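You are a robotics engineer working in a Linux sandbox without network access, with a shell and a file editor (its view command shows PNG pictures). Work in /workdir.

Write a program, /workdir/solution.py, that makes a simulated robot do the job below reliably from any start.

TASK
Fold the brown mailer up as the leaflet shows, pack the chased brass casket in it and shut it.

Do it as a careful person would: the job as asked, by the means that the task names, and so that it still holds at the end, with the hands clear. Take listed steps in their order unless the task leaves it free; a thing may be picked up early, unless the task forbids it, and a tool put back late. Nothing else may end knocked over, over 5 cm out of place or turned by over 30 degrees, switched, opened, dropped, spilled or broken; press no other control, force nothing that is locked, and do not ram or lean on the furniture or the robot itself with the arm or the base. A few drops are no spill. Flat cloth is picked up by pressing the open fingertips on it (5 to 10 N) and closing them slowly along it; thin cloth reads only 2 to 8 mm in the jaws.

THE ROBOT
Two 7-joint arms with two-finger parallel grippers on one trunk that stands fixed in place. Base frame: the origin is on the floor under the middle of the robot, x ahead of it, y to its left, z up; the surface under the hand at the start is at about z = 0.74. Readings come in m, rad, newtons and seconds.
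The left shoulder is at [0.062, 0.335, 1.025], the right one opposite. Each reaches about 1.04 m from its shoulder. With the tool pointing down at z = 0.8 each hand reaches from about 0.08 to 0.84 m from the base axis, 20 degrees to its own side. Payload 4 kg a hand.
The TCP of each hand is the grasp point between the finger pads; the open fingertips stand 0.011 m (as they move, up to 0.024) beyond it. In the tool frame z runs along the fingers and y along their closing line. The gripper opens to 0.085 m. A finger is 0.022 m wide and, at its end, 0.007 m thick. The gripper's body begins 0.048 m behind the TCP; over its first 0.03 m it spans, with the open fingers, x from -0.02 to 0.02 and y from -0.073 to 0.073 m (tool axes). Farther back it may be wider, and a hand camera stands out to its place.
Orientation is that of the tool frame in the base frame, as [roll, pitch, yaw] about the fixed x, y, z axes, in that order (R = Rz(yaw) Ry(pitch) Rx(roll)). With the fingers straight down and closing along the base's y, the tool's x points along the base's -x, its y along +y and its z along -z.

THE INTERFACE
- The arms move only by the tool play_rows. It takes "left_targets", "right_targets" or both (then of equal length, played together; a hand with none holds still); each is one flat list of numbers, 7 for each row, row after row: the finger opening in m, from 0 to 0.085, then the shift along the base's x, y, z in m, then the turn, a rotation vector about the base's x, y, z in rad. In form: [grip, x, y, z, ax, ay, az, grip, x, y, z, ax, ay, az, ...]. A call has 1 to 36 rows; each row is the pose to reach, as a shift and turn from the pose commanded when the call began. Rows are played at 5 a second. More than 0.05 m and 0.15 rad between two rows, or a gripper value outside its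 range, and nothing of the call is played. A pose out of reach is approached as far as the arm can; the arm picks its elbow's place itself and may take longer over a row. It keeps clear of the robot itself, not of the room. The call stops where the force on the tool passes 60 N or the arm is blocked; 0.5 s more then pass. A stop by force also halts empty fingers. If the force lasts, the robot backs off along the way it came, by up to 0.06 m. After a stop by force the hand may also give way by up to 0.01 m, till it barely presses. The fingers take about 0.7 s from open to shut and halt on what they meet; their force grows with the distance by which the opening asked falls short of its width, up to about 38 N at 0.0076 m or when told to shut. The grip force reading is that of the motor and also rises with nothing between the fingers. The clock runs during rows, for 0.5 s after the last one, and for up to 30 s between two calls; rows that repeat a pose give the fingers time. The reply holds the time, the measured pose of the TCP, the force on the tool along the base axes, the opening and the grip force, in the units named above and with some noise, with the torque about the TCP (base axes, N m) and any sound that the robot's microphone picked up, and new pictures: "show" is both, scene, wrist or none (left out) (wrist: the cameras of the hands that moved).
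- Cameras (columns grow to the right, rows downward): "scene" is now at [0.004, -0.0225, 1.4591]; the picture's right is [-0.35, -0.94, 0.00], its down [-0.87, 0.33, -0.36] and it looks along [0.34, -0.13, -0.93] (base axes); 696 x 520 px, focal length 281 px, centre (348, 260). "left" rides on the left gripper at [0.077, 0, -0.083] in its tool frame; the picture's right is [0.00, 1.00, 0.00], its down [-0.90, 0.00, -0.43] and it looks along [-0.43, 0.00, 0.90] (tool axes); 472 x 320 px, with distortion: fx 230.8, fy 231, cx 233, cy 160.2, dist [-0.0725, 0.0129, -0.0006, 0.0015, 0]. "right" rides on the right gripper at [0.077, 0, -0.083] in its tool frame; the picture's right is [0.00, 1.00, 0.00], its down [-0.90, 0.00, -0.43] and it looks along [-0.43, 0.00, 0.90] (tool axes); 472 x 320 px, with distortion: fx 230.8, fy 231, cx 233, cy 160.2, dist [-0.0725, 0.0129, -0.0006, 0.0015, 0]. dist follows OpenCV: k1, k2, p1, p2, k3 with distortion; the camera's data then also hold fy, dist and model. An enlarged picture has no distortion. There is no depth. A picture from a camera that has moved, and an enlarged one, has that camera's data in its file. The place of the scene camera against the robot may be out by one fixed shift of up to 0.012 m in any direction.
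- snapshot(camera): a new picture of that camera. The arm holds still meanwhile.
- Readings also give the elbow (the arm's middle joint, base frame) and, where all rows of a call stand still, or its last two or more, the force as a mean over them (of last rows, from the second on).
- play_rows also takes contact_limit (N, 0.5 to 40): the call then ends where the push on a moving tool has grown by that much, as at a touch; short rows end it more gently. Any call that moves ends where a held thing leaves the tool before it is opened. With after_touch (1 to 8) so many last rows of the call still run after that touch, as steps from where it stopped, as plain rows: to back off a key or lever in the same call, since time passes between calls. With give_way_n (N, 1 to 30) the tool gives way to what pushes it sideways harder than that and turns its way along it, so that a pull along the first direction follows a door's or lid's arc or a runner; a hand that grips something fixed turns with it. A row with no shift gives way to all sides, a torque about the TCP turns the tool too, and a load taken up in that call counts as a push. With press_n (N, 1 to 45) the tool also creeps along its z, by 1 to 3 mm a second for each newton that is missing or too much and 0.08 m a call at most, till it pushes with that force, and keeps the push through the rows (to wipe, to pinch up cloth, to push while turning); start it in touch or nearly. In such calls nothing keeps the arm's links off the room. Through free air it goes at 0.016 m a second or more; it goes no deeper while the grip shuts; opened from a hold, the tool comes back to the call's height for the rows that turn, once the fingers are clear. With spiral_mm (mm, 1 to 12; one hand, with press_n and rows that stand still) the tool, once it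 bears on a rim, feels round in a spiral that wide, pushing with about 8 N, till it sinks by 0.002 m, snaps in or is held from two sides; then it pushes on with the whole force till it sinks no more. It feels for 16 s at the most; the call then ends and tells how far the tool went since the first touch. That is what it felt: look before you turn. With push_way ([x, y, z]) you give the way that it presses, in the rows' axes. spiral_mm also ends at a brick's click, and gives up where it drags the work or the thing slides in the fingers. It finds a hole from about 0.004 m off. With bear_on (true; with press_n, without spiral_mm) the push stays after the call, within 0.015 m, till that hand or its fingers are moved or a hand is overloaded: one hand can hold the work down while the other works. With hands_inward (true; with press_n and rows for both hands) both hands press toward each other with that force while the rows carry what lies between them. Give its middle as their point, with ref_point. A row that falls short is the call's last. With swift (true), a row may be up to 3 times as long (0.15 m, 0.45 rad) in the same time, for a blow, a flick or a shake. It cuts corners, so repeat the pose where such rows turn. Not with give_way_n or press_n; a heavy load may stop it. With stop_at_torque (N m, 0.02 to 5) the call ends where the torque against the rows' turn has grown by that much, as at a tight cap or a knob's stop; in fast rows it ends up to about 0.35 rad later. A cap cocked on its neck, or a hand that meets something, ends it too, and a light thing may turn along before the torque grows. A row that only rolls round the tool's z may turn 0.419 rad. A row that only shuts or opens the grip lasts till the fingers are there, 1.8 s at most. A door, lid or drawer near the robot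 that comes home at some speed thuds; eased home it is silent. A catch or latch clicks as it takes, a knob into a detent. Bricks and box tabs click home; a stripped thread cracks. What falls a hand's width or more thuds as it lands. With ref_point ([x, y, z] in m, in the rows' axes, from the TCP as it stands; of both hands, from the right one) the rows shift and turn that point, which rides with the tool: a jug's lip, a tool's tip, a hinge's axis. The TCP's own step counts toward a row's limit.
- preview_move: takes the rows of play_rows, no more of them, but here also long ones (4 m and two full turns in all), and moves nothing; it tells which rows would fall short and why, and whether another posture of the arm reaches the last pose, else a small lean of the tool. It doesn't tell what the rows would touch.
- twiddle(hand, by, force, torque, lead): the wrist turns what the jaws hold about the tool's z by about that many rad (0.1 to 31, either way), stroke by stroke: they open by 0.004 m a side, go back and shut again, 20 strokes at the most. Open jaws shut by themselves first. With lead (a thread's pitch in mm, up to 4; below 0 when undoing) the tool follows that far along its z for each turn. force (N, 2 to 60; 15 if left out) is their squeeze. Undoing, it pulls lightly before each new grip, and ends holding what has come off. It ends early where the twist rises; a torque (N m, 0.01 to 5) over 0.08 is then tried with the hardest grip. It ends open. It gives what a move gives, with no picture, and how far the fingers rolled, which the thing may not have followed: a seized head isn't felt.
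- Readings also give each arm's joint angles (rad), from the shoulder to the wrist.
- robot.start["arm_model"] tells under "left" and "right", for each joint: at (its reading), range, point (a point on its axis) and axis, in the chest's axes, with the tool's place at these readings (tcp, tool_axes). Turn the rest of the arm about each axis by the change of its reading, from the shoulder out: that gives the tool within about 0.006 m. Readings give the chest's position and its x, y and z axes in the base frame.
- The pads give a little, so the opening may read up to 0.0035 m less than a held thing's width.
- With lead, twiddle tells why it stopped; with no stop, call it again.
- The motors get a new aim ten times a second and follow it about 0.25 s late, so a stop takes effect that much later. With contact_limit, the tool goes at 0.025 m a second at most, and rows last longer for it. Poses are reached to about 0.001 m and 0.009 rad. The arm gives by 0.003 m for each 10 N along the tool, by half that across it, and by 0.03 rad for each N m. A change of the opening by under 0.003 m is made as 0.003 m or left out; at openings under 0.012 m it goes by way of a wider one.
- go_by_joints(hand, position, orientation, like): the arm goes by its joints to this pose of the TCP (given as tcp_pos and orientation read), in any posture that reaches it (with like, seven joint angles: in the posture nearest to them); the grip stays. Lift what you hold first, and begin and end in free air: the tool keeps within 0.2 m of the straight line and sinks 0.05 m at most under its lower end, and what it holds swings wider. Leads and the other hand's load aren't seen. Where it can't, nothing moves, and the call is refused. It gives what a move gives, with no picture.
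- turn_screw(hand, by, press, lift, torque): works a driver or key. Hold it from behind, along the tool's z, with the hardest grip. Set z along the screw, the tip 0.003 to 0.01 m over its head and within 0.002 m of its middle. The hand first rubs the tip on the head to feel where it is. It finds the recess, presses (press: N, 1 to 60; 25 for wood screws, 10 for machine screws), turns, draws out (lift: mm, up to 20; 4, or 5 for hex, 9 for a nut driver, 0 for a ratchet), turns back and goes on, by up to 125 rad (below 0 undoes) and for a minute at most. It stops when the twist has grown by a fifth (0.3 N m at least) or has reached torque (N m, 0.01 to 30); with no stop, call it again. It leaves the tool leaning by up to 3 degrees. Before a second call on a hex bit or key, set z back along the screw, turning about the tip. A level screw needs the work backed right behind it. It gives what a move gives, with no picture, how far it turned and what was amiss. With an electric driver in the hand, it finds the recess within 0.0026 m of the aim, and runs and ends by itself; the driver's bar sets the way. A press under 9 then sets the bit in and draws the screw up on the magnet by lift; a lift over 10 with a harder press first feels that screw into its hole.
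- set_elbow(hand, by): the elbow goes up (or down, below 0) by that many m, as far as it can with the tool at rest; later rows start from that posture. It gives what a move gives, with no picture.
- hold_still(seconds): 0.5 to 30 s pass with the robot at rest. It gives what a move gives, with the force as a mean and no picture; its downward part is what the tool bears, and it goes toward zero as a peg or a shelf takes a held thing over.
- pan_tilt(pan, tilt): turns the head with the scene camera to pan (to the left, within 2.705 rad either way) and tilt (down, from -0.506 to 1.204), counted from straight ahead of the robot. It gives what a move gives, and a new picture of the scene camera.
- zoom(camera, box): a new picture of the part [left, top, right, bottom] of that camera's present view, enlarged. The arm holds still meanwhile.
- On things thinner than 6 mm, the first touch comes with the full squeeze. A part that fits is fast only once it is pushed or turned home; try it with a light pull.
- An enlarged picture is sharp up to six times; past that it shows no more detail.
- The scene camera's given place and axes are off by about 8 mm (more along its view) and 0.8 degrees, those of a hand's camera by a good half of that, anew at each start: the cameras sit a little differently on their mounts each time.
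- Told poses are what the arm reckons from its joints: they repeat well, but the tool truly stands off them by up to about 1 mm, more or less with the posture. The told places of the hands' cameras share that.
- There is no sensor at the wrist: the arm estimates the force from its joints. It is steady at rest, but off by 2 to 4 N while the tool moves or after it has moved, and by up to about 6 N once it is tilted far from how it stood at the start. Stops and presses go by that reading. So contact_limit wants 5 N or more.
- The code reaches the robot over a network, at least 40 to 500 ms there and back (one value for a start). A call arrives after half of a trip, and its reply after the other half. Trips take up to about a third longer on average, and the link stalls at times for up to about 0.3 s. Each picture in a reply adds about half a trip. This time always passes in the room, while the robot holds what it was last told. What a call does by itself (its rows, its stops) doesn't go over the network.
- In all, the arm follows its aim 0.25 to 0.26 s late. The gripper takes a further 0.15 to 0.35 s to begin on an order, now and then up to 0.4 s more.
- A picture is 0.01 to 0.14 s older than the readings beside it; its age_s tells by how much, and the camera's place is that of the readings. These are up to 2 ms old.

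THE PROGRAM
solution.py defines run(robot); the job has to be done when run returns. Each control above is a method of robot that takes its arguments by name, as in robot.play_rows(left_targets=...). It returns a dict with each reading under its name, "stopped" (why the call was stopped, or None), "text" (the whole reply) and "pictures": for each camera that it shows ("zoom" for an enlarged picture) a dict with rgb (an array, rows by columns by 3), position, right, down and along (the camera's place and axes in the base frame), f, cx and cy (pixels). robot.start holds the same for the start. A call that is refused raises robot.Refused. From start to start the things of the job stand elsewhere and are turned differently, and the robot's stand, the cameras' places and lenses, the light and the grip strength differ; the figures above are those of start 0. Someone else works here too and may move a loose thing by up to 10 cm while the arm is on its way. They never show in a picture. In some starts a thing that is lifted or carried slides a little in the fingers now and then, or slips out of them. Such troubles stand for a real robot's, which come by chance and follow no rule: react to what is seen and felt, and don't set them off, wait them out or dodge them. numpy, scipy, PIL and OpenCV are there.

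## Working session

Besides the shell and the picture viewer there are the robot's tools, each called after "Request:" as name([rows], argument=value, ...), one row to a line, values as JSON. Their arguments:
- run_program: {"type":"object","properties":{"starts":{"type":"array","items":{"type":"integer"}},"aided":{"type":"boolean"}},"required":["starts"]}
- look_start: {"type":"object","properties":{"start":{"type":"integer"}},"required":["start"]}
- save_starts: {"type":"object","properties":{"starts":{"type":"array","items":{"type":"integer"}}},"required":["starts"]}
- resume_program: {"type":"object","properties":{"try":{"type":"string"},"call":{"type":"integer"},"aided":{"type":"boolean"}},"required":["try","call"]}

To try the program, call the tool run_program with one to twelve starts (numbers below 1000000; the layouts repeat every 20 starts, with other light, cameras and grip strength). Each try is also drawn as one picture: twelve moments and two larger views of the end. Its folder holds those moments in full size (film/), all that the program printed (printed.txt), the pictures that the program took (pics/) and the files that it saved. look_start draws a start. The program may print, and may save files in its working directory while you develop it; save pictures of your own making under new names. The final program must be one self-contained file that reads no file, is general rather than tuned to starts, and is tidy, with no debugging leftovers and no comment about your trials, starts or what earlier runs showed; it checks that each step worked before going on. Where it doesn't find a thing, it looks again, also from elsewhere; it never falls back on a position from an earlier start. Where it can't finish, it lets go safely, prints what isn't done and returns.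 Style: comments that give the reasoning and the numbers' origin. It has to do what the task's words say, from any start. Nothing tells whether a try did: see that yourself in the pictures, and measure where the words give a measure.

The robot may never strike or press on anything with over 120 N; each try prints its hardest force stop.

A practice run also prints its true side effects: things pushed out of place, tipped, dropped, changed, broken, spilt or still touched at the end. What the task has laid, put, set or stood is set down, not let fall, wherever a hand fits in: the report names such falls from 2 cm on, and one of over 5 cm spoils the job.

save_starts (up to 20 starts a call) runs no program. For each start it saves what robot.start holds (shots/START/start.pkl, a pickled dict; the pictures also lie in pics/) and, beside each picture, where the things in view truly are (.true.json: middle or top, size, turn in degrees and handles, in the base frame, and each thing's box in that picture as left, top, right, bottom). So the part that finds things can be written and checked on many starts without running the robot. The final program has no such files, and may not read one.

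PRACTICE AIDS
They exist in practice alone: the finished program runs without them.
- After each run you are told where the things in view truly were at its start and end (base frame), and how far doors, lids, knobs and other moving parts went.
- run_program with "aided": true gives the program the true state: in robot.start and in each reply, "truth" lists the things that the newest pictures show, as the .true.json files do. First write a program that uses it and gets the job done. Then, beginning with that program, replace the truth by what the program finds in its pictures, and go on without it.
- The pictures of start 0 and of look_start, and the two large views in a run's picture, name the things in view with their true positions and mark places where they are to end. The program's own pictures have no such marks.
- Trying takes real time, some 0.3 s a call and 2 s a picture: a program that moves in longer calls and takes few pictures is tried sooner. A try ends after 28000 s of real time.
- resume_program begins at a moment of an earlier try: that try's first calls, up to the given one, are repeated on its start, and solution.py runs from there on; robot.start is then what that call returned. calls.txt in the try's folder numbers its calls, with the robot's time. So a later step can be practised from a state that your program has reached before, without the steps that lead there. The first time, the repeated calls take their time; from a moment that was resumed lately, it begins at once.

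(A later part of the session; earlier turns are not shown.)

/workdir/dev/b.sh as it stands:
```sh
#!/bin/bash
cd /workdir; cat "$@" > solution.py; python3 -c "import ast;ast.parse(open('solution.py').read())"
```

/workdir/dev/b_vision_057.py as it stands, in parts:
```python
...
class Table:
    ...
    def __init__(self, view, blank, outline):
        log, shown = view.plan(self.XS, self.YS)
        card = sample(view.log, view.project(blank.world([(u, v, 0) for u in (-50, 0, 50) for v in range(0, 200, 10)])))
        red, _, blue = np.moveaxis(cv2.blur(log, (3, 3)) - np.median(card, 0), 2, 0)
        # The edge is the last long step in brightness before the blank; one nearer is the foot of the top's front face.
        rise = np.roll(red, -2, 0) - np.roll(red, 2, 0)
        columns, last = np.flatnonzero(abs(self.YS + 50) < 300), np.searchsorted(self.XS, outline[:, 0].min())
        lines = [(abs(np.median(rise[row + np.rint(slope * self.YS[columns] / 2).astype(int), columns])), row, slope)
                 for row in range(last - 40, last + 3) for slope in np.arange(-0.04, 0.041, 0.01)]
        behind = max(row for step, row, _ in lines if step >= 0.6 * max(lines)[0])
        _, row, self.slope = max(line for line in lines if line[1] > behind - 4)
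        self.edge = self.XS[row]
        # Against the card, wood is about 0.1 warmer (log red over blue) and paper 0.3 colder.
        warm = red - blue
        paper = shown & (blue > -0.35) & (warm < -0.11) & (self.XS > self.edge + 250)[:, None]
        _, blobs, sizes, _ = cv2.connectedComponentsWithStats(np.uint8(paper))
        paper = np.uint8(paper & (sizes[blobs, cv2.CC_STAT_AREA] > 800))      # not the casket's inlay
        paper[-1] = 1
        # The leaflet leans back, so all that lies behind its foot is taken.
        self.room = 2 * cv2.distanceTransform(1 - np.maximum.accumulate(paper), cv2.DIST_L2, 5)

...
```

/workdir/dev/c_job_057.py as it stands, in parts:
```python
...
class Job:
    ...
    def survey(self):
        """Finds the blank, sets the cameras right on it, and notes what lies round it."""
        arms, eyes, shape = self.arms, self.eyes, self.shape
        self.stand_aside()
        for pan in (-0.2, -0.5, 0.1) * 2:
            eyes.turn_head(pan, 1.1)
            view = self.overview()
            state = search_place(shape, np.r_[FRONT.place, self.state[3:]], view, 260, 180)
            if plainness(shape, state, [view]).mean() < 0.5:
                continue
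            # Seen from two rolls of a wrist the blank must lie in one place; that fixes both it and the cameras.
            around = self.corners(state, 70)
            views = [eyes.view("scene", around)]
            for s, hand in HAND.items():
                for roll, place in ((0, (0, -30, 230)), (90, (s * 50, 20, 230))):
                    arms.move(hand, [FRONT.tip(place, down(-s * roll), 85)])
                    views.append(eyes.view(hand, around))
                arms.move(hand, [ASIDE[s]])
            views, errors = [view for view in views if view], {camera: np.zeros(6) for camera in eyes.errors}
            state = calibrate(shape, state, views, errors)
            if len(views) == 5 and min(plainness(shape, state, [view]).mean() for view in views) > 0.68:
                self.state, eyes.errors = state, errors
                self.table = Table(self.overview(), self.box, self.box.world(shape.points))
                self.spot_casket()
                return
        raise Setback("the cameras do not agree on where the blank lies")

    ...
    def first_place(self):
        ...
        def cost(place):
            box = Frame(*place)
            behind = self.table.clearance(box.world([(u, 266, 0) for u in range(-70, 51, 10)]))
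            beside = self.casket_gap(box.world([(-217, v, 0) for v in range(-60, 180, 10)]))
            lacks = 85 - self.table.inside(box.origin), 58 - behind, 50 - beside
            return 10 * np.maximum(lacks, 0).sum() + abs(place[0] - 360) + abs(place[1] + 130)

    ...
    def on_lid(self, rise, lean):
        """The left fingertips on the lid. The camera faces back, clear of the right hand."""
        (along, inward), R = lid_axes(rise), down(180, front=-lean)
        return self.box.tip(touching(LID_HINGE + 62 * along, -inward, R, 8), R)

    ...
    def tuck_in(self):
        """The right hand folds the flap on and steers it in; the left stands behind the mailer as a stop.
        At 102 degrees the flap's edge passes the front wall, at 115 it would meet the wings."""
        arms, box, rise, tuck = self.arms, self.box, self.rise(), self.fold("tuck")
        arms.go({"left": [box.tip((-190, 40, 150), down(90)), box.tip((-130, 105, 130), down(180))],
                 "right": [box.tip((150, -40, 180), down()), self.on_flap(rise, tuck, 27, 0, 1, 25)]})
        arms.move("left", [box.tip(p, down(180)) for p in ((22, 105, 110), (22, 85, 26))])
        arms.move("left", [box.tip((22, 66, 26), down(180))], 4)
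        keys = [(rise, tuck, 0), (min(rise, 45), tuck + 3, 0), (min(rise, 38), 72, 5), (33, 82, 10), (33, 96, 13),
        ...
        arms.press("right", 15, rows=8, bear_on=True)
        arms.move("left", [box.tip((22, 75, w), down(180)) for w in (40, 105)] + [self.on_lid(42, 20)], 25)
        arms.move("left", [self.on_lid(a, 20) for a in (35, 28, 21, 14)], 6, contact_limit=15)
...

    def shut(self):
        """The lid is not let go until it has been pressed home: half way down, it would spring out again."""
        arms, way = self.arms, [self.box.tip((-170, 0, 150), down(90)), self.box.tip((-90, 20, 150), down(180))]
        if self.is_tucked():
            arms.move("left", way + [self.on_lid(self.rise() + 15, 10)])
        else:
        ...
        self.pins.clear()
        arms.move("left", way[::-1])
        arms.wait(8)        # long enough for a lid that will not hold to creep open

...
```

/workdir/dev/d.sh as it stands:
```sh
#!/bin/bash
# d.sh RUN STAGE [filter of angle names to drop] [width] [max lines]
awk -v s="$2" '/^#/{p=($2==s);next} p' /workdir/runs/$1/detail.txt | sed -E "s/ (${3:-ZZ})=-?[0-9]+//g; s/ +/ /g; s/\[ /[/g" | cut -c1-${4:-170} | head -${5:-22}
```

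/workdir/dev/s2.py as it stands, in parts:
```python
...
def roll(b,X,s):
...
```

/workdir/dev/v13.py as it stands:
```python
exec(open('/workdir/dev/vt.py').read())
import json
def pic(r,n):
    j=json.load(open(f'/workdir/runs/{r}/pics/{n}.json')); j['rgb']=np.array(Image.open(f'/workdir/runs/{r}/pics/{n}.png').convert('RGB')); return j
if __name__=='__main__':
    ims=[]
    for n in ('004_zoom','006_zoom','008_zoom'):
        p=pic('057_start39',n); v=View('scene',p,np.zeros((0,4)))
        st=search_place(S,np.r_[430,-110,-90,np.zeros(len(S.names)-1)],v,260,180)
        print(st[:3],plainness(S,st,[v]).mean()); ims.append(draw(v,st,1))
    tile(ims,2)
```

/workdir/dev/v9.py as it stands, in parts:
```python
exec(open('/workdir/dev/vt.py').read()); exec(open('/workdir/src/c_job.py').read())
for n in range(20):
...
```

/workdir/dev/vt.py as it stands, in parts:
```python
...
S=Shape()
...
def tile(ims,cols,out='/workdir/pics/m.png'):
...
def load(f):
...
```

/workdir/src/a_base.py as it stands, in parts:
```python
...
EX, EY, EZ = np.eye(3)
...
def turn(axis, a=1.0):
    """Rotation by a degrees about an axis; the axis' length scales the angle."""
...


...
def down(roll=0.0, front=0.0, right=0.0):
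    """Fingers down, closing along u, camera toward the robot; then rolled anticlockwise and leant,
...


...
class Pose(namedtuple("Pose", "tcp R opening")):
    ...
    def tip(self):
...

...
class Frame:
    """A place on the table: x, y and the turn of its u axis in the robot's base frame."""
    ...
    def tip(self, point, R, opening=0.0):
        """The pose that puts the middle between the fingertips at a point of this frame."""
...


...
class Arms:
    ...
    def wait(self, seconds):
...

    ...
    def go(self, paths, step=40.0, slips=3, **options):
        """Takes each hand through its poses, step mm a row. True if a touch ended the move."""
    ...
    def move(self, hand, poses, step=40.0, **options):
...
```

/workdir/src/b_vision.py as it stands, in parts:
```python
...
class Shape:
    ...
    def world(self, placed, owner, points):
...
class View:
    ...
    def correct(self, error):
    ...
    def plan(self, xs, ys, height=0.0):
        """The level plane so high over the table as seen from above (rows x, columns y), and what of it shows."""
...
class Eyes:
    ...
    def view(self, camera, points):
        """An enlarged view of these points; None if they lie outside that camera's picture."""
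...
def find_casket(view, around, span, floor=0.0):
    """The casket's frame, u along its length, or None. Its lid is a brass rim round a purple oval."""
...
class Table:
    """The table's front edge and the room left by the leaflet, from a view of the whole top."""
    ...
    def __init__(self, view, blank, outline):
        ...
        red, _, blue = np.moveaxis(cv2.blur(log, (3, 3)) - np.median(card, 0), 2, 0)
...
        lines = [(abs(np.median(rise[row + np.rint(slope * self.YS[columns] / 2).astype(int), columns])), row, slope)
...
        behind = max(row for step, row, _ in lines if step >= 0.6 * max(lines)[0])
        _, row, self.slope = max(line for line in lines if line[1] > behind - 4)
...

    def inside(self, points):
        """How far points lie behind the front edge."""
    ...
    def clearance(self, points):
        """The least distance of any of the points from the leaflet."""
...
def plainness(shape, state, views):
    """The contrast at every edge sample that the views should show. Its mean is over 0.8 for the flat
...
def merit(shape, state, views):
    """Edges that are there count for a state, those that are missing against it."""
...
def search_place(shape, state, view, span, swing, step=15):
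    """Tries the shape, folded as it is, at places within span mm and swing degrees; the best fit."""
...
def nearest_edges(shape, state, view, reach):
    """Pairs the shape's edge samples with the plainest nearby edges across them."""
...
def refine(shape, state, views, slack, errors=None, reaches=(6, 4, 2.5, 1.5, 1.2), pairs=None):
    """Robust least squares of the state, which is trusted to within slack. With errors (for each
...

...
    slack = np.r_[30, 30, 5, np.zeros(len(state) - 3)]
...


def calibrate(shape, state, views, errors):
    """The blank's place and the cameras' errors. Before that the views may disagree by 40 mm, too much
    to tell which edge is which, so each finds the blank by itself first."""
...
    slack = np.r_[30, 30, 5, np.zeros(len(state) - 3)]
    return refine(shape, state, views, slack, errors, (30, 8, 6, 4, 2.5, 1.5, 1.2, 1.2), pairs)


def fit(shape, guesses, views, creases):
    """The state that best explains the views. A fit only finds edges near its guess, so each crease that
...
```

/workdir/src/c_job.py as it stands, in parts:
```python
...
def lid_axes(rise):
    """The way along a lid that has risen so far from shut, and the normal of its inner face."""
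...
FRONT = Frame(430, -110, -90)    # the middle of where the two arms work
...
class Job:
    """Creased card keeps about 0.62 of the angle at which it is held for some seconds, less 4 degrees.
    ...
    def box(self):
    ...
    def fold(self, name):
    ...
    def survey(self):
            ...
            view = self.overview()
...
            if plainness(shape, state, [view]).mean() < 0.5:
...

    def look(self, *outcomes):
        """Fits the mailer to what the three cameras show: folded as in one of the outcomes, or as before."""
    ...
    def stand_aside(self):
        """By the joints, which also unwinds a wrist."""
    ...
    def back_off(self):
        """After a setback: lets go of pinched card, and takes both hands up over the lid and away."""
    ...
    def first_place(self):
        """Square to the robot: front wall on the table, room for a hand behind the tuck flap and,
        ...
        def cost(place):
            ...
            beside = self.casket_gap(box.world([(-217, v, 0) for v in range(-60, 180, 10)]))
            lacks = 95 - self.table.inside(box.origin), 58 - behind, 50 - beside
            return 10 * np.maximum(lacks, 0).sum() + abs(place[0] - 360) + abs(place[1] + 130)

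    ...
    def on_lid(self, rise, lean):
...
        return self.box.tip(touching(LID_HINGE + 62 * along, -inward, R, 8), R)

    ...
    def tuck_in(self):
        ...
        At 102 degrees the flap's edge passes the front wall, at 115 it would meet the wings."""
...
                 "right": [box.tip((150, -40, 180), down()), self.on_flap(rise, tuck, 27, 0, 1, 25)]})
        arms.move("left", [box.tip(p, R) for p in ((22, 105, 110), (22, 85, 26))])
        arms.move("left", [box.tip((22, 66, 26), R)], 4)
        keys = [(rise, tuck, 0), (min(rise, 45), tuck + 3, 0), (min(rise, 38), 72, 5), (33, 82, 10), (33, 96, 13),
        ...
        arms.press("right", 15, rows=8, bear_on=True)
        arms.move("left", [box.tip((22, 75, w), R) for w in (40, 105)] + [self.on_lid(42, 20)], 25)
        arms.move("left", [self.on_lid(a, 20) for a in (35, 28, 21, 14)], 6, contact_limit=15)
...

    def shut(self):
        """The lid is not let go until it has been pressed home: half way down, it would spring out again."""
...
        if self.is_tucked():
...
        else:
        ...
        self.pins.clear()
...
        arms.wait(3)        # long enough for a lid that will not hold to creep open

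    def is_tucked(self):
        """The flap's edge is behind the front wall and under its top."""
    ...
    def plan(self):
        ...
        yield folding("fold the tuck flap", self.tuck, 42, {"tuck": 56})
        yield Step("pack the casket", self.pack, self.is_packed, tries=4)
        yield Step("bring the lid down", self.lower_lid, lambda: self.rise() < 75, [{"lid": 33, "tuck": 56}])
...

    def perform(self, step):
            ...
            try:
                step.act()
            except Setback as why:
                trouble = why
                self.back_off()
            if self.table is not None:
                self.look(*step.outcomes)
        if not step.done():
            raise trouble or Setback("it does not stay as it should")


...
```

```bash
cd /workdir && cp src/c_job.py dev/c_job_057.py && cp src/b_vision.py dev/b_vision_057.py && python3 - <<'E'
def sub(f,a,b):
    s=open(f).read(); assert s.count(a)==1,(f,a,s.count(a)); open(f,'w').write(s.replace(a,b))
V='src/b_vision.py'; J='src/c_job.py'
sub(V,'''        # The edge is the last long step in brightness before the blank; one nearer is the foot of the top's front face.
        rise = np.roll(red, -2, 0) - np.roll(red, 2, 0)
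        columns, last = np.flatnonzero(abs(self.YS + 50) < 300), np.searchsorted(self.XS, outline[:, 0].min())
        lines = [(abs(np.median(rise[row + np.rint(slope * self.YS[columns] / 2).astype(int), columns])), row, slope)
                 for row in range(last - 40, last + 3) for slope in np.arange(-0.04, 0.041, 0.01)]
''','''        # The edge is the last long step in brightness about the blank's front, which may overhang it; a nearer
        # one is the foot of the top's front face. Columns in which the blank itself gives steps are left out.
        rise, front = np.roll(red, -2, 0) - np.roll(red, 2, 0), outline[:, 0].min()
        nose = outline[outline[:, 0] < front + 50, 1]
        columns = np.flatnonzero((abs(self.YS + 90) < 370) & ((self.YS < nose.min()) | (self.YS > nose.max())))
        lines = [(abs(np.median(rise[row + np.rint(slope * self.YS[columns] / 2).astype(int), columns])), row, slope)
                 for row in np.flatnonzero(abs(self.XS - front + 30) < 70) for slope in np.arange(-0.04, 0.041, 0.01)]
''')
sub(V,'''def calibrate(shape, state, views, errors):
    """The blank's place and the cameras' errors. Before that the views may disagree by 40 mm, too much
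    to tell which edge is which, so each finds the blank by itself first."""
    pairs = [(view, nearest_edges(shape, search_place(shape, state, view, 60, 7, 10), view, 5)) for view in views]
    slack = np.r_[30, 30, 5, np.zeros(len(state) - 3)]
    return refine(shape, state, views, slack, errors, (30, 8, 6, 4, 2.5, 1.5, 1.2, 1.2), pairs)


''','''def find_blank(shape, state, view, *search):
    """A search with a camera not yet set right: that can make the blank look some per cent too large or small."""
    slack = np.r_[30, 30, 5, np.zeros(len(state) - 3)]
    state = search_place(shape, state, view, *search)
    return refine(shape, state, [view], slack, {view.camera: np.zeros(6)}, (14, 10, 7, 5, 3, 2))


def calibrate(shape, state, views, errors):
    """The blank's place and the cameras' errors. Before that the views may disagree by 40 mm, too much
    to tell which edge is which, so each finds the blank by itself first."""
    pairs = [(view, nearest_edges(shape, find_blank(shape, state, view, 60, 7, 10), view, 3)) for view in views]
    slack = np.r_[30, 30, 5, np.zeros(len(state) - 3)]
    return refine(shape, state, views, slack, errors, (30, 8, 6, 4, 2.5, 1.5, 1.2, 1.2), pairs)

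''')
sub(J,"state = search_place(shape, np.r_[FRONT.place, self.state[3:]], view, 260, 180)","state = find_blank(shape, np.r_[FRONT.place, self.state[3:]], view, 260, 180)")
sub(J,"lacks = 85 - self.table.inside","lacks = 95 - self.table.inside")
sub(J,'''        """The left fingertips on the lid. The camera faces back, clear of the right hand."""
        (along, inward), R = lid_axes(rise), down(180, front=-lean)''','''        """The left fingertips on the lid. The camera faces back, clear of the right hand, and the wrist leans
        toward its own shoulder, as the arm would else be at full stretch."""
        (along, inward), R = lid_axes(rise), down(180, front=-lean, right=-16)''')
sub(J,'''        arms, box, rise, tuck = self.arms, self.box, self.rise(), self.fold("tuck")
        arms.go({"left": [box.tip((-190, 40, 150), down(90)), box.tip((-130, 105, 130), down(180))],''','''        arms, box, rise, tuck, R = self.arms, self.box, self.rise(), self.fold("tuck"), down(180, right=-16)
        arms.go({"left": [box.tip((-190, 40, 150), down(90, right=-12)), box.tip((-130, 105, 130), R)],''')
sub(J,"box.tip(p, down(180)) for p in ((22, 105, 110), (22, 85, 26))","box.tip(p, R) for p in ((22, 105, 110), (22, 85, 26))")
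sub(J,"box.tip((22, 66, 26), down(180))","box.tip((22, 66, 26), R)")
sub(J,"box.tip((22, 75, w), down(180))","box.tip((22, 75, w), R)")
sub(J,'''        arms, way = self.arms, [self.box.tip((-170, 0, 150), down(90)), self.box.tip((-90, 20, 150), down(180))]
        if self.is_tucked():
            arms.move("left", way + [self.on_lid(self.rise() + 15, 10)])''','''        arms, above = self.arms, self.box.tip((-90, 0, 150), down(180, right=-16))
        if self.is_tucked():
            arms.move("left", [self.box.tip((-170, 0, 150), down(90)), above, self.on_lid(self.rise() + 15, 10)])''')
sub(J,'''        arms.move("left", way[::-1])
        arms.wait(8) ''','''        arms.move("left", [above])
        self.stand_aside()  # turned back in rows, the wrist would swing the left elbow out toward the room's wall
        arms.wait(3) ''')
E
cat > dev/v12.py <<'E'
exec(open('/workdir/dev/vt.py').read()); exec(open('/workdir/src/c_job.py').read())
ims=[]
for r in sys.argv[1:]:
    d=load(f'{r}/look01.pkl'); v=[x for x in d['V'] if x.camera=='scene'][-2]
    F=Frame(*d['est'][:3]); T=Table(v,F,F.world(S.points))
    j=Job.__new__(Job); j.table=T; j.casket=find_casket(v,(450,50),380); p=j.first_place(); B=Frame(*p)
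    print(r[-11:],d['est'][:3].round(0),'edge',T.edge,round(T.slope,2),'first',p[:2],'inside',round(T.inside(B.origin)),'behind',round(T.clearance(B.world([(u, 266, 0) for u in range(-70, 51, 10)]))))
    xs,ys=np.arange(210,330,1.),np.arange(-300,100,1.)
    im=np.uint8(np.clip(np.exp(v.plan(xs,ys)[0])-8,0,255)).copy()
    for k,y in enumerate(ys[::16]): cv2.circle(im,(k*16,int(T.edge+T.slope*y-210)),1,(0,255,0),-1)
    ims.append(im[::-1,::-1])
tile(ims,3)
E
python3 dev/v12.py $(ls runs/05[257]_*/look01.pkl | sed 's,/look01.pkl,,') 2>&1 | head -30
```

```text
/052_start1 [ 394.  -75. -108.] edge 246.0 0.01 first [ 360. -130.] inside 115 behind 68
052_start10 [ 432. -209.  -65.] edge 296.0 0.0 first [ 395. -130.] inside 99 behind 102
052_start12 [ 464. -120. -109.] edge 342.0 0.04 first [425. -75.] inside 86 behind 57
052_start14 [381. -60. -60.] edge 194.0 -0.01 first [ 360. -130.] inside 165 behind 272
052_start17 [ 373. -172.  -70.] edge 202.0 0.02 first [ 320. -130.] inside 121 behind 60
/052_start8 [346. -40. -82.] edge 196.0 0.0 first [ 335. -130.] inside 139 behind 62
055_start20 [ 385. -175.  -42.] edge 234.0 0.0 first [ 360. -150.] inside 126 behind 272
055_start22 [ 405.  -15. -121.] edge 248.0 0.01 first [ 355. -130.] inside 108 behind 62
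055_start23 [ 390. -148.  -79.] edge 244.0 0.0 first [ 345. -130.] inside 101 behind 58
055_start24 [ 408. -219. -106.] edge 298.0 0.04 first [ 385. -130.] inside 92 behind 60
055_start25 [ 432. -102.  -76.] edge 338.0 0.03 first [425. -75.] inside 89 behind 52
055_start26 [ 400. -113. -116.] edge 246.0 0.0 first [ 360. -130.] inside 114 behind 84
057_start27 [ 389. -129.  -98.] edge 242.0 -0.02 first [ 360. -130.] inside 115 behind 70
057_start29 [ 422. -143. -120.] edge 244.0 0.0 first [ 360. -160.] inside 116 behind 72
057_start31 [ 425. -164. -100.] edge 244.0 -0.01 first [ 360. -130.] inside 115 behind 83
057_start33 [ 444. -134. -102.] edge 248.0 0.0 first [ 360. -130.] inside 112 behind 104
057_start35 [ 327. -224.  -61.] edge 194.0 0.0 first [ 355. -130.] inside 161 behind 60
057_start36 [393. -99. -89.] edge 298.0 0.0 first [ 395. -130.] inside 97 behind 100
057_start38 [ 434. -125.  -94.] edge 294.0 -0.01 first [ 390. -135.] inside 95 behind 112
```

View /workdir/pics/m.png

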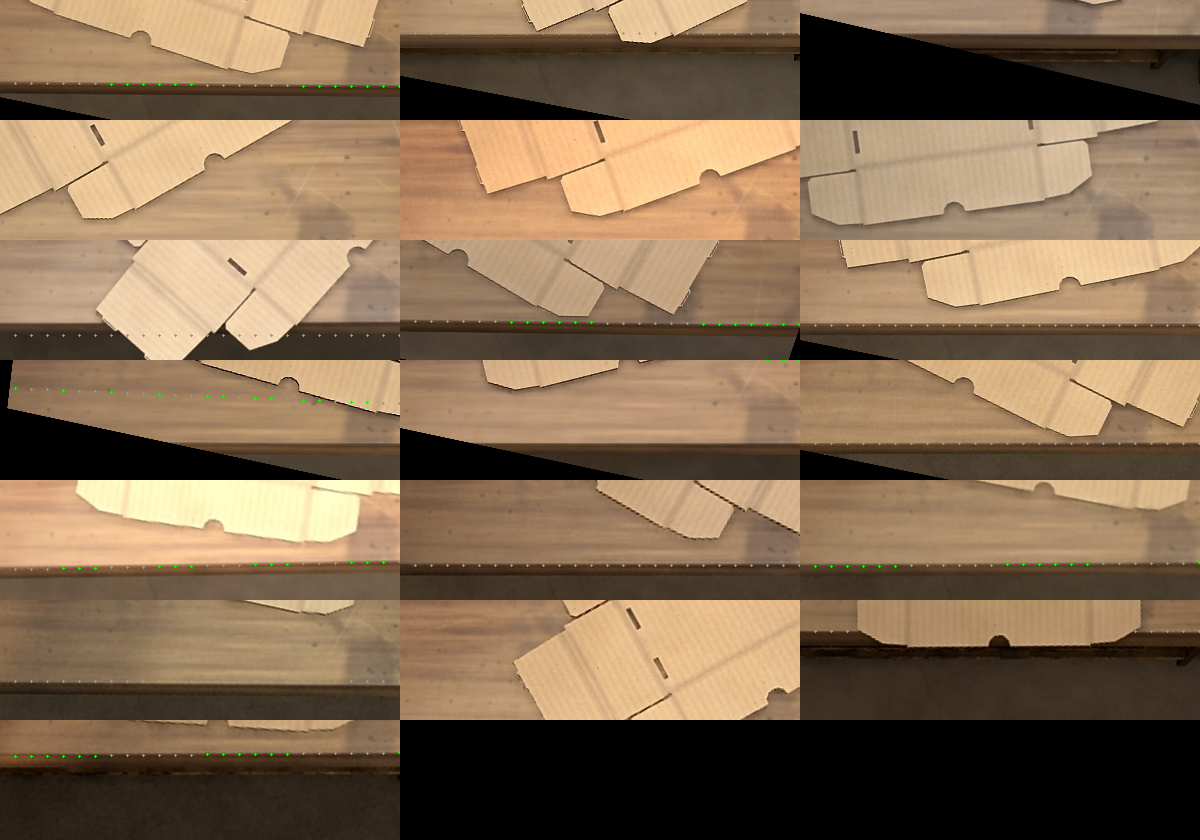

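```bash
cd /workdir && python3 - <<'E'
def sub(f,a,b):
    s=open(f).read(); assert s.count(a)==1,(f,a,s.count(a)); open(f,'w').write(s.replace(a,b))
V='src/b_vision.py'
sub(V,"outline[:, 0] < front + 50, 1]","outline[:, 0] < front + 80, 1]")
sub(V,"abs(self.XS - front + 30) < 70)","(abs(self.XS - front + 20) < 100) & (self.XS > 130))")
E
cat > dev/v16.py <<'E'
exec(open('/workdir/dev/vt.py').read()); exec(open('/workdir/src/c_job.py').read())
rng=np.random.default_rng(int(sys.argv[1]))
for r in sys.argv[2:]:
    d=load(f'{r}/look01.pkl'); V=d['V'][:6]; out=[]
    for v in V: v.good=(v.eye.copy(),v.axes.copy())
    for k in range(3):
        E={c:rng.normal(size=6)*np.array([8,8,16,.8,.8,.8])*(1.5 if c=='scene' else .8) for c in ('scene','left','right')}
        for v in V:
            e=E[v.camera]; v.told=(v.good[0]+v.good[1]@e[:3],v.good[1]@turn(e[3:])); v.correct(np.zeros(6))
        t=time.time()
        st=find_blank(S,np.r_[FRONT.place,np.zeros(len(S.names)-1)],V[0],260,180); g=plainness(S,st,[V[0]]).mean()
        err={c:np.zeros(6) for c in E}; st=calibrate(S,st,V[1:],err)
        out.append(f"z{E['scene'][2]:+.0f} g{g:.2f} min{min(plainness(S,st,[v]).mean() for v in V[1:]):.2f} d{np.linalg.norm(st[:2]-d['est'][:2]):.1f}")
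    print(r[-11:],' | '.join(out),round(time.time()-t,1),flush=True)
E
(python3 dev/v16.py 1 runs/057_start{27,29,31,33,35,36,38} > /tmp/a.txt 2>&1 &); python3 dev/v16.py 2 runs/055_start{20,22,23,24,25,26} 2>&1 | head; sleep 8; cat /tmp/a.txt | head;  python3 dev/v12.py runs/057_start{27,29,31,33,35,36,38} runs/055_start20 | head -30; sed -i 's/search_place/find_blank/' dev/v13.py; python3 dev/v13.py
```

```text
055_start20 z-10 g0.85 min0.85 d0.1 | z+20 g0.85 min0.85 d0.1 | z-27 g0.85 min0.85 d0.3 2.1
055_start22 z+57 g0.32 min0.13 d235.5 | z-2 g0.89 min0.87 d0.1 | z+4 g0.89 min0.87 d0.1 2.2
055_start23 z+23 g0.89 min0.83 d0.3 | z-32 g0.89 min0.83 d0.1 | z-22 g0.89 min0.83 d0.1 2.1
055_start24 z+18 g0.90 min0.81 d0.5 | z-21 g0.90 min0.82 d0.5 | z+12 g0.90 min0.82 d0.2 2.1
055_start25 z+33 g0.44 min0.22 d336.6 | z-55 g0.89 min0.82 d0.0 | z-18 g0.89 min0.82 d0.2 2.0
055_start26 z+2 g0.88 min0.87 d0.0 | z+7 g0.88 min0.85 d0.2 | z-24 g0.88 min0.87 d0.0 2.1
057_start27 z+8 g0.77 min0.83 d0.1 | z+0 g0.77 min0.83 d0.2 | z+4 g0.77 min0.83 d0.3 2.1
057_start29 z+22 g0.89 min0.79 d0.1 | z+6 g0.89 min0.80 d0.0 | z-2 g0.89 min0.79 d0.1 2.2
057_start31 z-17 g0.84 min0.85 d0.1 | z-20 g0.84 min0.86 d0.0 | z-5 g0.84 min0.86 d0.1 2.2
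057_start33 z+17 g0.90 min0.78 d0.2 | z-22 g0.31 min0.19 d276.6 | z+44 g0.90 min0.78 d0.0 2.1
057_start35 z-8 g0.91 min0.86 d0.4 | z-34 g0.60 min0.60 d0.4 | z+16 g0.91 min0.86 d0.1 2.1
057_start36 z-59 g0.27 min0.06 d262.1 | z-21 g0.88 min0.85 d0.1 | z+8 g0.88 min0.85 d0.1 1.9
057_start38 z-22 g0.86 min0.86 d0.1 | z+5 g0.86 min0.86 d0.1 | z-18 g0.86 min0.86 d0.0 2.1
057_start27 [ 389. -129.  -98.] edge 242.0 -0.02 first [ 360. -130.] inside 115 behind 70
057_start29 [ 422. -143. -120.] edge 244.0 0.0 first [ 360. -160.] inside 116 behind 72
057_start31 [ 425. -164. -100.] edge 244.0 -0.01 first [ 360. -130.] inside 115 behind 83
057_start33 [ 444. -134. -102.] edge 248.0 0.0 first [ 360. -130.] inside 112 behind 104
057_start35 [ 327. -224.  -61.] edge 194.0 0.0 first [ 355. -130.] inside 161 behind 60
057_start36 [393. -99. -89.] edge 300.0 -0.01 first [ 400. -130.] inside 99 behind 94
057_start38 [ 434. -125.  -94.] edge 294.0 -0.01 first [ 390. -135.] inside 95 behind 112
055_start20 [ 385. -175.  -42.] edge 246.0 0.0 first [ 360. -150.] inside 114 behind 272
[438.73 -99.12 -78.57] 0.8758789594161766
[441.23 -95.32 -78.58] 0.8944463432987613
[ 438.26 -102.91  -78.56] 0.8676185039115463
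```

```bash
cd /workdir && python3 - <<'E'
def sub(f,a,b):
    s=open(f).read(); assert s.count(a)==1,(f,a,s.count(a)); open(f,'w').write(s.replace(a,b))
V='src/b_vision.py'
sub(V,'''    """A search with a camera not yet set right: that can make the blank look some per cent too large or small."""
    slack = np.r_[30, 30, 5, np.zeros(len(state) - 3)]
    state = search_place(shape, state, view, *search)
    return refine(shape, state, [view], slack, {view.camera: np.zeros(6)}, (14, 10, 7, 5, 3, 2))
''','''    """A search with a camera not yet set right, which can make the blank look some per cent too large or
    small. So the camera is also tried 30 mm nearer and farther, and is then fitted along with the blank."""
    slack, found = np.r_[30, 30, 5, np.zeros(len(state) - 3)], []
    for depth in (0, -30, 30):
        errors = {view.camera: np.r_[depth * EZ, np.zeros(3)]}
        view.correct(errors[view.camera])
        fitted = refine(shape, search_place(shape, state, view, *search), [view], slack, errors, (14, 10, 7, 5, 3, 2))
        found.append((merit(shape, fitted, [view]), fitted, errors[view.camera]))
    _, state, error = max(found, key=lambda item: item[0])
    view.correct(error)
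    return state
''')
E
(python3 dev/v16.py 1 runs/057_start{27,29,31,33,35,36,38} > /tmp/a.txt 2>&1 &); python3 dev/v16.py 2 runs/055_start{20,22,23,24,25,26} 2>&1 | head; sleep 25; cat /tmp/a.txt | head
```

```text
055_start20 z-10 g0.85 min0.85 d0.0 | z+20 g0.85 min0.85 d0.1 | z-27 g0.85 min0.85 d0.3 6.4
055_start22 z+57 g0.88 min0.87 d0.2 | z-2 g0.89 min0.87 d0.2 | z+4 g0.89 min0.87 d0.1 6.1
055_start23 z+23 g0.89 min0.83 d0.2 | z-32 g0.89 min0.83 d0.1 | z-22 g0.89 min0.83 d0.1 6.2
055_start24 z+18 g0.90 min0.81 d0.5 | z-21 g0.90 min0.82 d0.4 | z+12 g0.91 min0.82 d0.2 6.2
055_start25 z+33 g0.88 min0.82 d0.2 | z-55 g0.89 min0.82 d0.1 | z-18 g0.89 min0.82 d0.2 6.5
055_start26 z+2 g0.88 min0.87 d0.1 | z+7 g0.88 min0.85 d0.2 | z-24 g0.88 min0.87 d0.0 5.9
057_start27 z+8 g0.77 min0.83 d0.1 | z+0 g0.77 min0.83 d0.2 | z+4 g0.77 min0.83 d0.3 5.9
057_start29 z+22 g0.89 min0.79 d0.1 | z+6 g0.89 min0.80 d0.0 | z-2 g0.90 min0.79 d0.1 6.3
057_start31 z-17 g0.84 min0.85 d0.1 | z-20 g0.84 min0.86 d0.0 | z-5 g0.84 min0.86 d0.1 6.3
057_start33 z+17 g0.90 min0.78 d0.2 | z-22 g0.89 min0.78 d0.1 | z+44 g0.90 min0.78 d0.0 6.2
057_start35 z-8 g0.91 min0.86 d0.5 | z-34 g0.91 min0.86 d0.5 | z+16 g0.91 min0.86 d0.1 6.2
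057_start36 z-59 g0.29 min0.06 d244.3 | z-21 g0.88 min0.85 d0.1 | z+8 g0.88 min0.84 d0.0 5.9
057_start38 z-22 g0.86 min0.86 d0.1 | z+5 g0.86 min0.86 d0.1 | z-18 g0.86 min0.86 d0.0 5.8
```

```bash
cd /workdir && python3 - <<'E'
def sub(f,a,b):
    s=open(f).read(); assert s.count(a)==1,(f,a,s.count(a)); open(f,'w').write(s.replace(a,b))
J='src/c_job.py'
sub(J,'''                step.act()
            except Setback as why:
                trouble = why
                self.back_off()
            if self.table is not None:
                self.look(*step.outcomes)
''','''                step.act()
                self.look(*step.outcomes)
            except Setback as why:
                trouble = why
                self.back_off()
                if self.table is not None:
                    self.look(*step.outcomes)
''')
E
F='RWT|RIW|LWT|LIW|ROW|LOW|RBE|LBE|RFE|LFE|BW|FW|RLW|LLW|L|TF'; dev/d.sh 057_start33 pack "$F" 130 70 | grep -v "play r\|go_b\|None" | cut -c1-110 | head -48; cat runs/057_start33/printed.txt | head; sed -n '300,305p;326,329p' runs/057_start33/calls.txt
```

```text
casket scene [420.5 208. 84. ] ([0.419, 0.208, 0.756], 87.0)
295 767 play l [-346.9 -40.5 208.7] o80.3 F[0.4 -0.4 -1.2] | | [0.1 0.9 0.5] 0 
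296 769 play l [-347. -40.2 117.5] o80.3 F[0.9 -0.8 1.2] | | [0.1 0.9 0.5] 0 
casket left [421.5 207.5 87. ] ([0.419, 0.208, 0.756], 87.0)
298 771 play l [-346.6 -39. 57.8] o80.3 F[-0.3 -0.2 -0.7] | | [0.1 0.9 0.4] 0 
casket left [422. 207.5 87. ] ([0.419, 0.208, 0.756], 87.0)
300 773 play l [-346.5 -38.3 53.2] o80.3 F[-0.2 0.7 -0.7] | | [0.1 0.9 0.4] 0 
301 776 play l [-346.4 -38.5 22. ] o80.3 F[-0.5 -1.1 -0.8] | | [0.1 0.9 0.4] 0 
302 778 play l [-346.4 -38.5 14.4] o52.0 F[0.5 -0. 0.6] | | [0.1 0.9 0.4] 0 
303 780 play l [-346.5 -38. 30.6] o52.0 F[0.7 -2.1 -2.1] | | [0.1 0.9 0.4] 0 
304 782 play l [-207.1 -48.2 31.3] o40.4 F[-0.7 -0.6 1.3] | | [0.1 0.9 0.4] 0 stopped in row 8 (left hand): th
307 787 play l [-208.3 -48.5 65.7] o40.4 F[1.2 -0.2 0.5] | | [0.1 0.9 0.5] 0 
308 790 play l [-207.4 -48.3 220.2] o40.4 F[-0. -1.6 0.4] | | [0.2 0.8 0.5] 0 
311 801 play l [-209.6 -16.3 149. ] o0.0 F[0.2 0.2 -0.3] r [208.9 -23.8 149.9] o0.0 F[1.4 -2.2 -0.5] | | [0.2 
casket scene [418.5 86.5 87. ] ([0.418, 0.087, 0.756], 91.0)
319 810 play l [-225.3 -43.8 207.1] o80.0 F[-0.7 1. 0.6] | | [0.1 0.7 0.5] 0 
320 811 play l [-225.7 -44.1 116.4] o80.0 F[0.3 -1.1 -1. ] | | [0.1 0.7 0.5] 0 
casket left [420. 86.5 91. ] ([0.418, 0.087, 0.756], 91.0)
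322 813 play l [-225.5 -41.9 56.6] o80.0 F[-0.5 -1.8 0. ] | | [0.1 0.7 0.5] 0 
casket left [421. 86.5 91. ] ([0.418, 0.087, 0.756], 91.0)
324 815 play l [-225.4 -41.5 51.9] o80.0 F[0.4 0.4 -0.2] | | [0.1 0.7 0.5] 0 
325 818 play l [-225.1 -41.5 20.9] o80.0 F[1.2 -1.3 -0.2] | | [0.1 0.7 0.5] 0 
326 820 play l [-225. -41.5 13.7] o52.0 F[0.1 -1.4 0.1] | | [0.1 0.7 0.5] 0 
327 821 play l [-225.6 -40.9 29.6] o51.6 F[0.2 -1.1 7.9] | | [0.1 0.7 0.5] 0 
328 823 play l [-221.2 -40.6 31. ] o40.0 F[-0.1 -0.6 0.4] | | [0.1 0.7 0.5] 0 stopped in row 1 (left hand): th
331 828 play l [-221.8 -40.5 65.8] o40.0 F[0.8 -1.9 0.2] | | [0. 0.8 0.5] 0 
332 831 play l [-221.3 -40.3 219.9] o40.0 F[0.4 -1.1 0.5] | | [0.1 0.7 0.5] 0 
335 839 play l [-210. -16.1 149.8] o0.0 F[-0.7 -1. -0.4] r [209.6 -24.1 149.4] o0.0 F[1.8 -1.4 -1.3] | | [0.1 
casket scene [420. 82.5 86. ] ([0.42, 0.083, 0.756], 91.0)
343 848 play l [-222. -42. 207.6] o80.9 F[1.1 -0. 0.3] | | [0.5 0.7 0.4] 0 
344 849 play l [-221.3 -41.5 117.8] o80.9 F[-0.4 -0.2 0.1] | | [0.4 0.8 0.4] 0 
casket left [422. 82.5 90. ] ([0.42, 0.083, 0.756], 91.0)
346 851 play l [-221.2 -39.9 57.3] o80.9 F[0.6 -1. -0.7] | | [0.4 0.8 0.4] 0 
casket left [422.5 82.5 90. ] ([0.42, 0.083, 0.756], 91.0)
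348 853 play l [-220.8 -39.5 53.1] o80.9 F[1.3 -0.5 1.1] | | [0.4 0.8 0.4] 0 
349 856 play l [-221.3 -39.7 21.6] o80.9 F[0.4 -2. -1. ] | | [0.4 0.8 0.4] 0 
350 859 play l [-221.5 -39.3 14.3] o52.0 F[-0.4 -0.7 -1.1] | | [0.4 0.8 0.4] 0 
351 860 play l [-221.7 -39.5 30.3] o52.0 F[2.4 -0.6 -1.8] | | [0.4 0.8 0.4] 0 
352 865 play l [0.5 -6.3 34.2] o52.0 F[-0.1 -1.7 -2.6] | | [0.3 0.8 0.5] 0 
353 867 play l [0.5 -6.3 17.4] o52.0 F[1.2 -1.6 1.5] | | [0.3 0.8 0.5] 0 stopped in row 8 (left hand): the for
354 870 play l [0.1 -5.8 94.7] o64.4 F[1. -0.2 -0.5] | | [0.3 0.8 0.5] 0 
355 873 play l [-170.1 -50. 112.9] o64.4 F[0.7 -1.4 0.8] | | [0.4 0.8 0.4] 0 
356 876 play l [-210.2 -16. 150.2] o0.0 F[0.3 -2.4 -1.2] | | [0.5 0.7 0.4] 0 
casket scene [459.1 -138.4 90. ] ([0.46, -0.138, 0.759], 91.0)
300 773.2 s play_rows
301 775.5 s play_rows
302 778.3 s play_rows
303 779.5 s play_rows
304 782.3 s play_rows
305 783.9 s play_rows
326 820.2 s play_rows
327 821.4 s play_rows
328 822.8 s play_rows
329 824.3 s play_rows
```

```bash
cd /workdir && sed -i 's/self.pack, self.is_packed, tries=4)/self.pack, self.is_packed, tries=8)/' src/c_job.py && dev/b.sh src/a_base.py src/b_vision.py src/c_job.py src/z_dev.py && python3 -c "import ast;ast.parse(open('solution.py').read())"
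```

```text
(no output)
```

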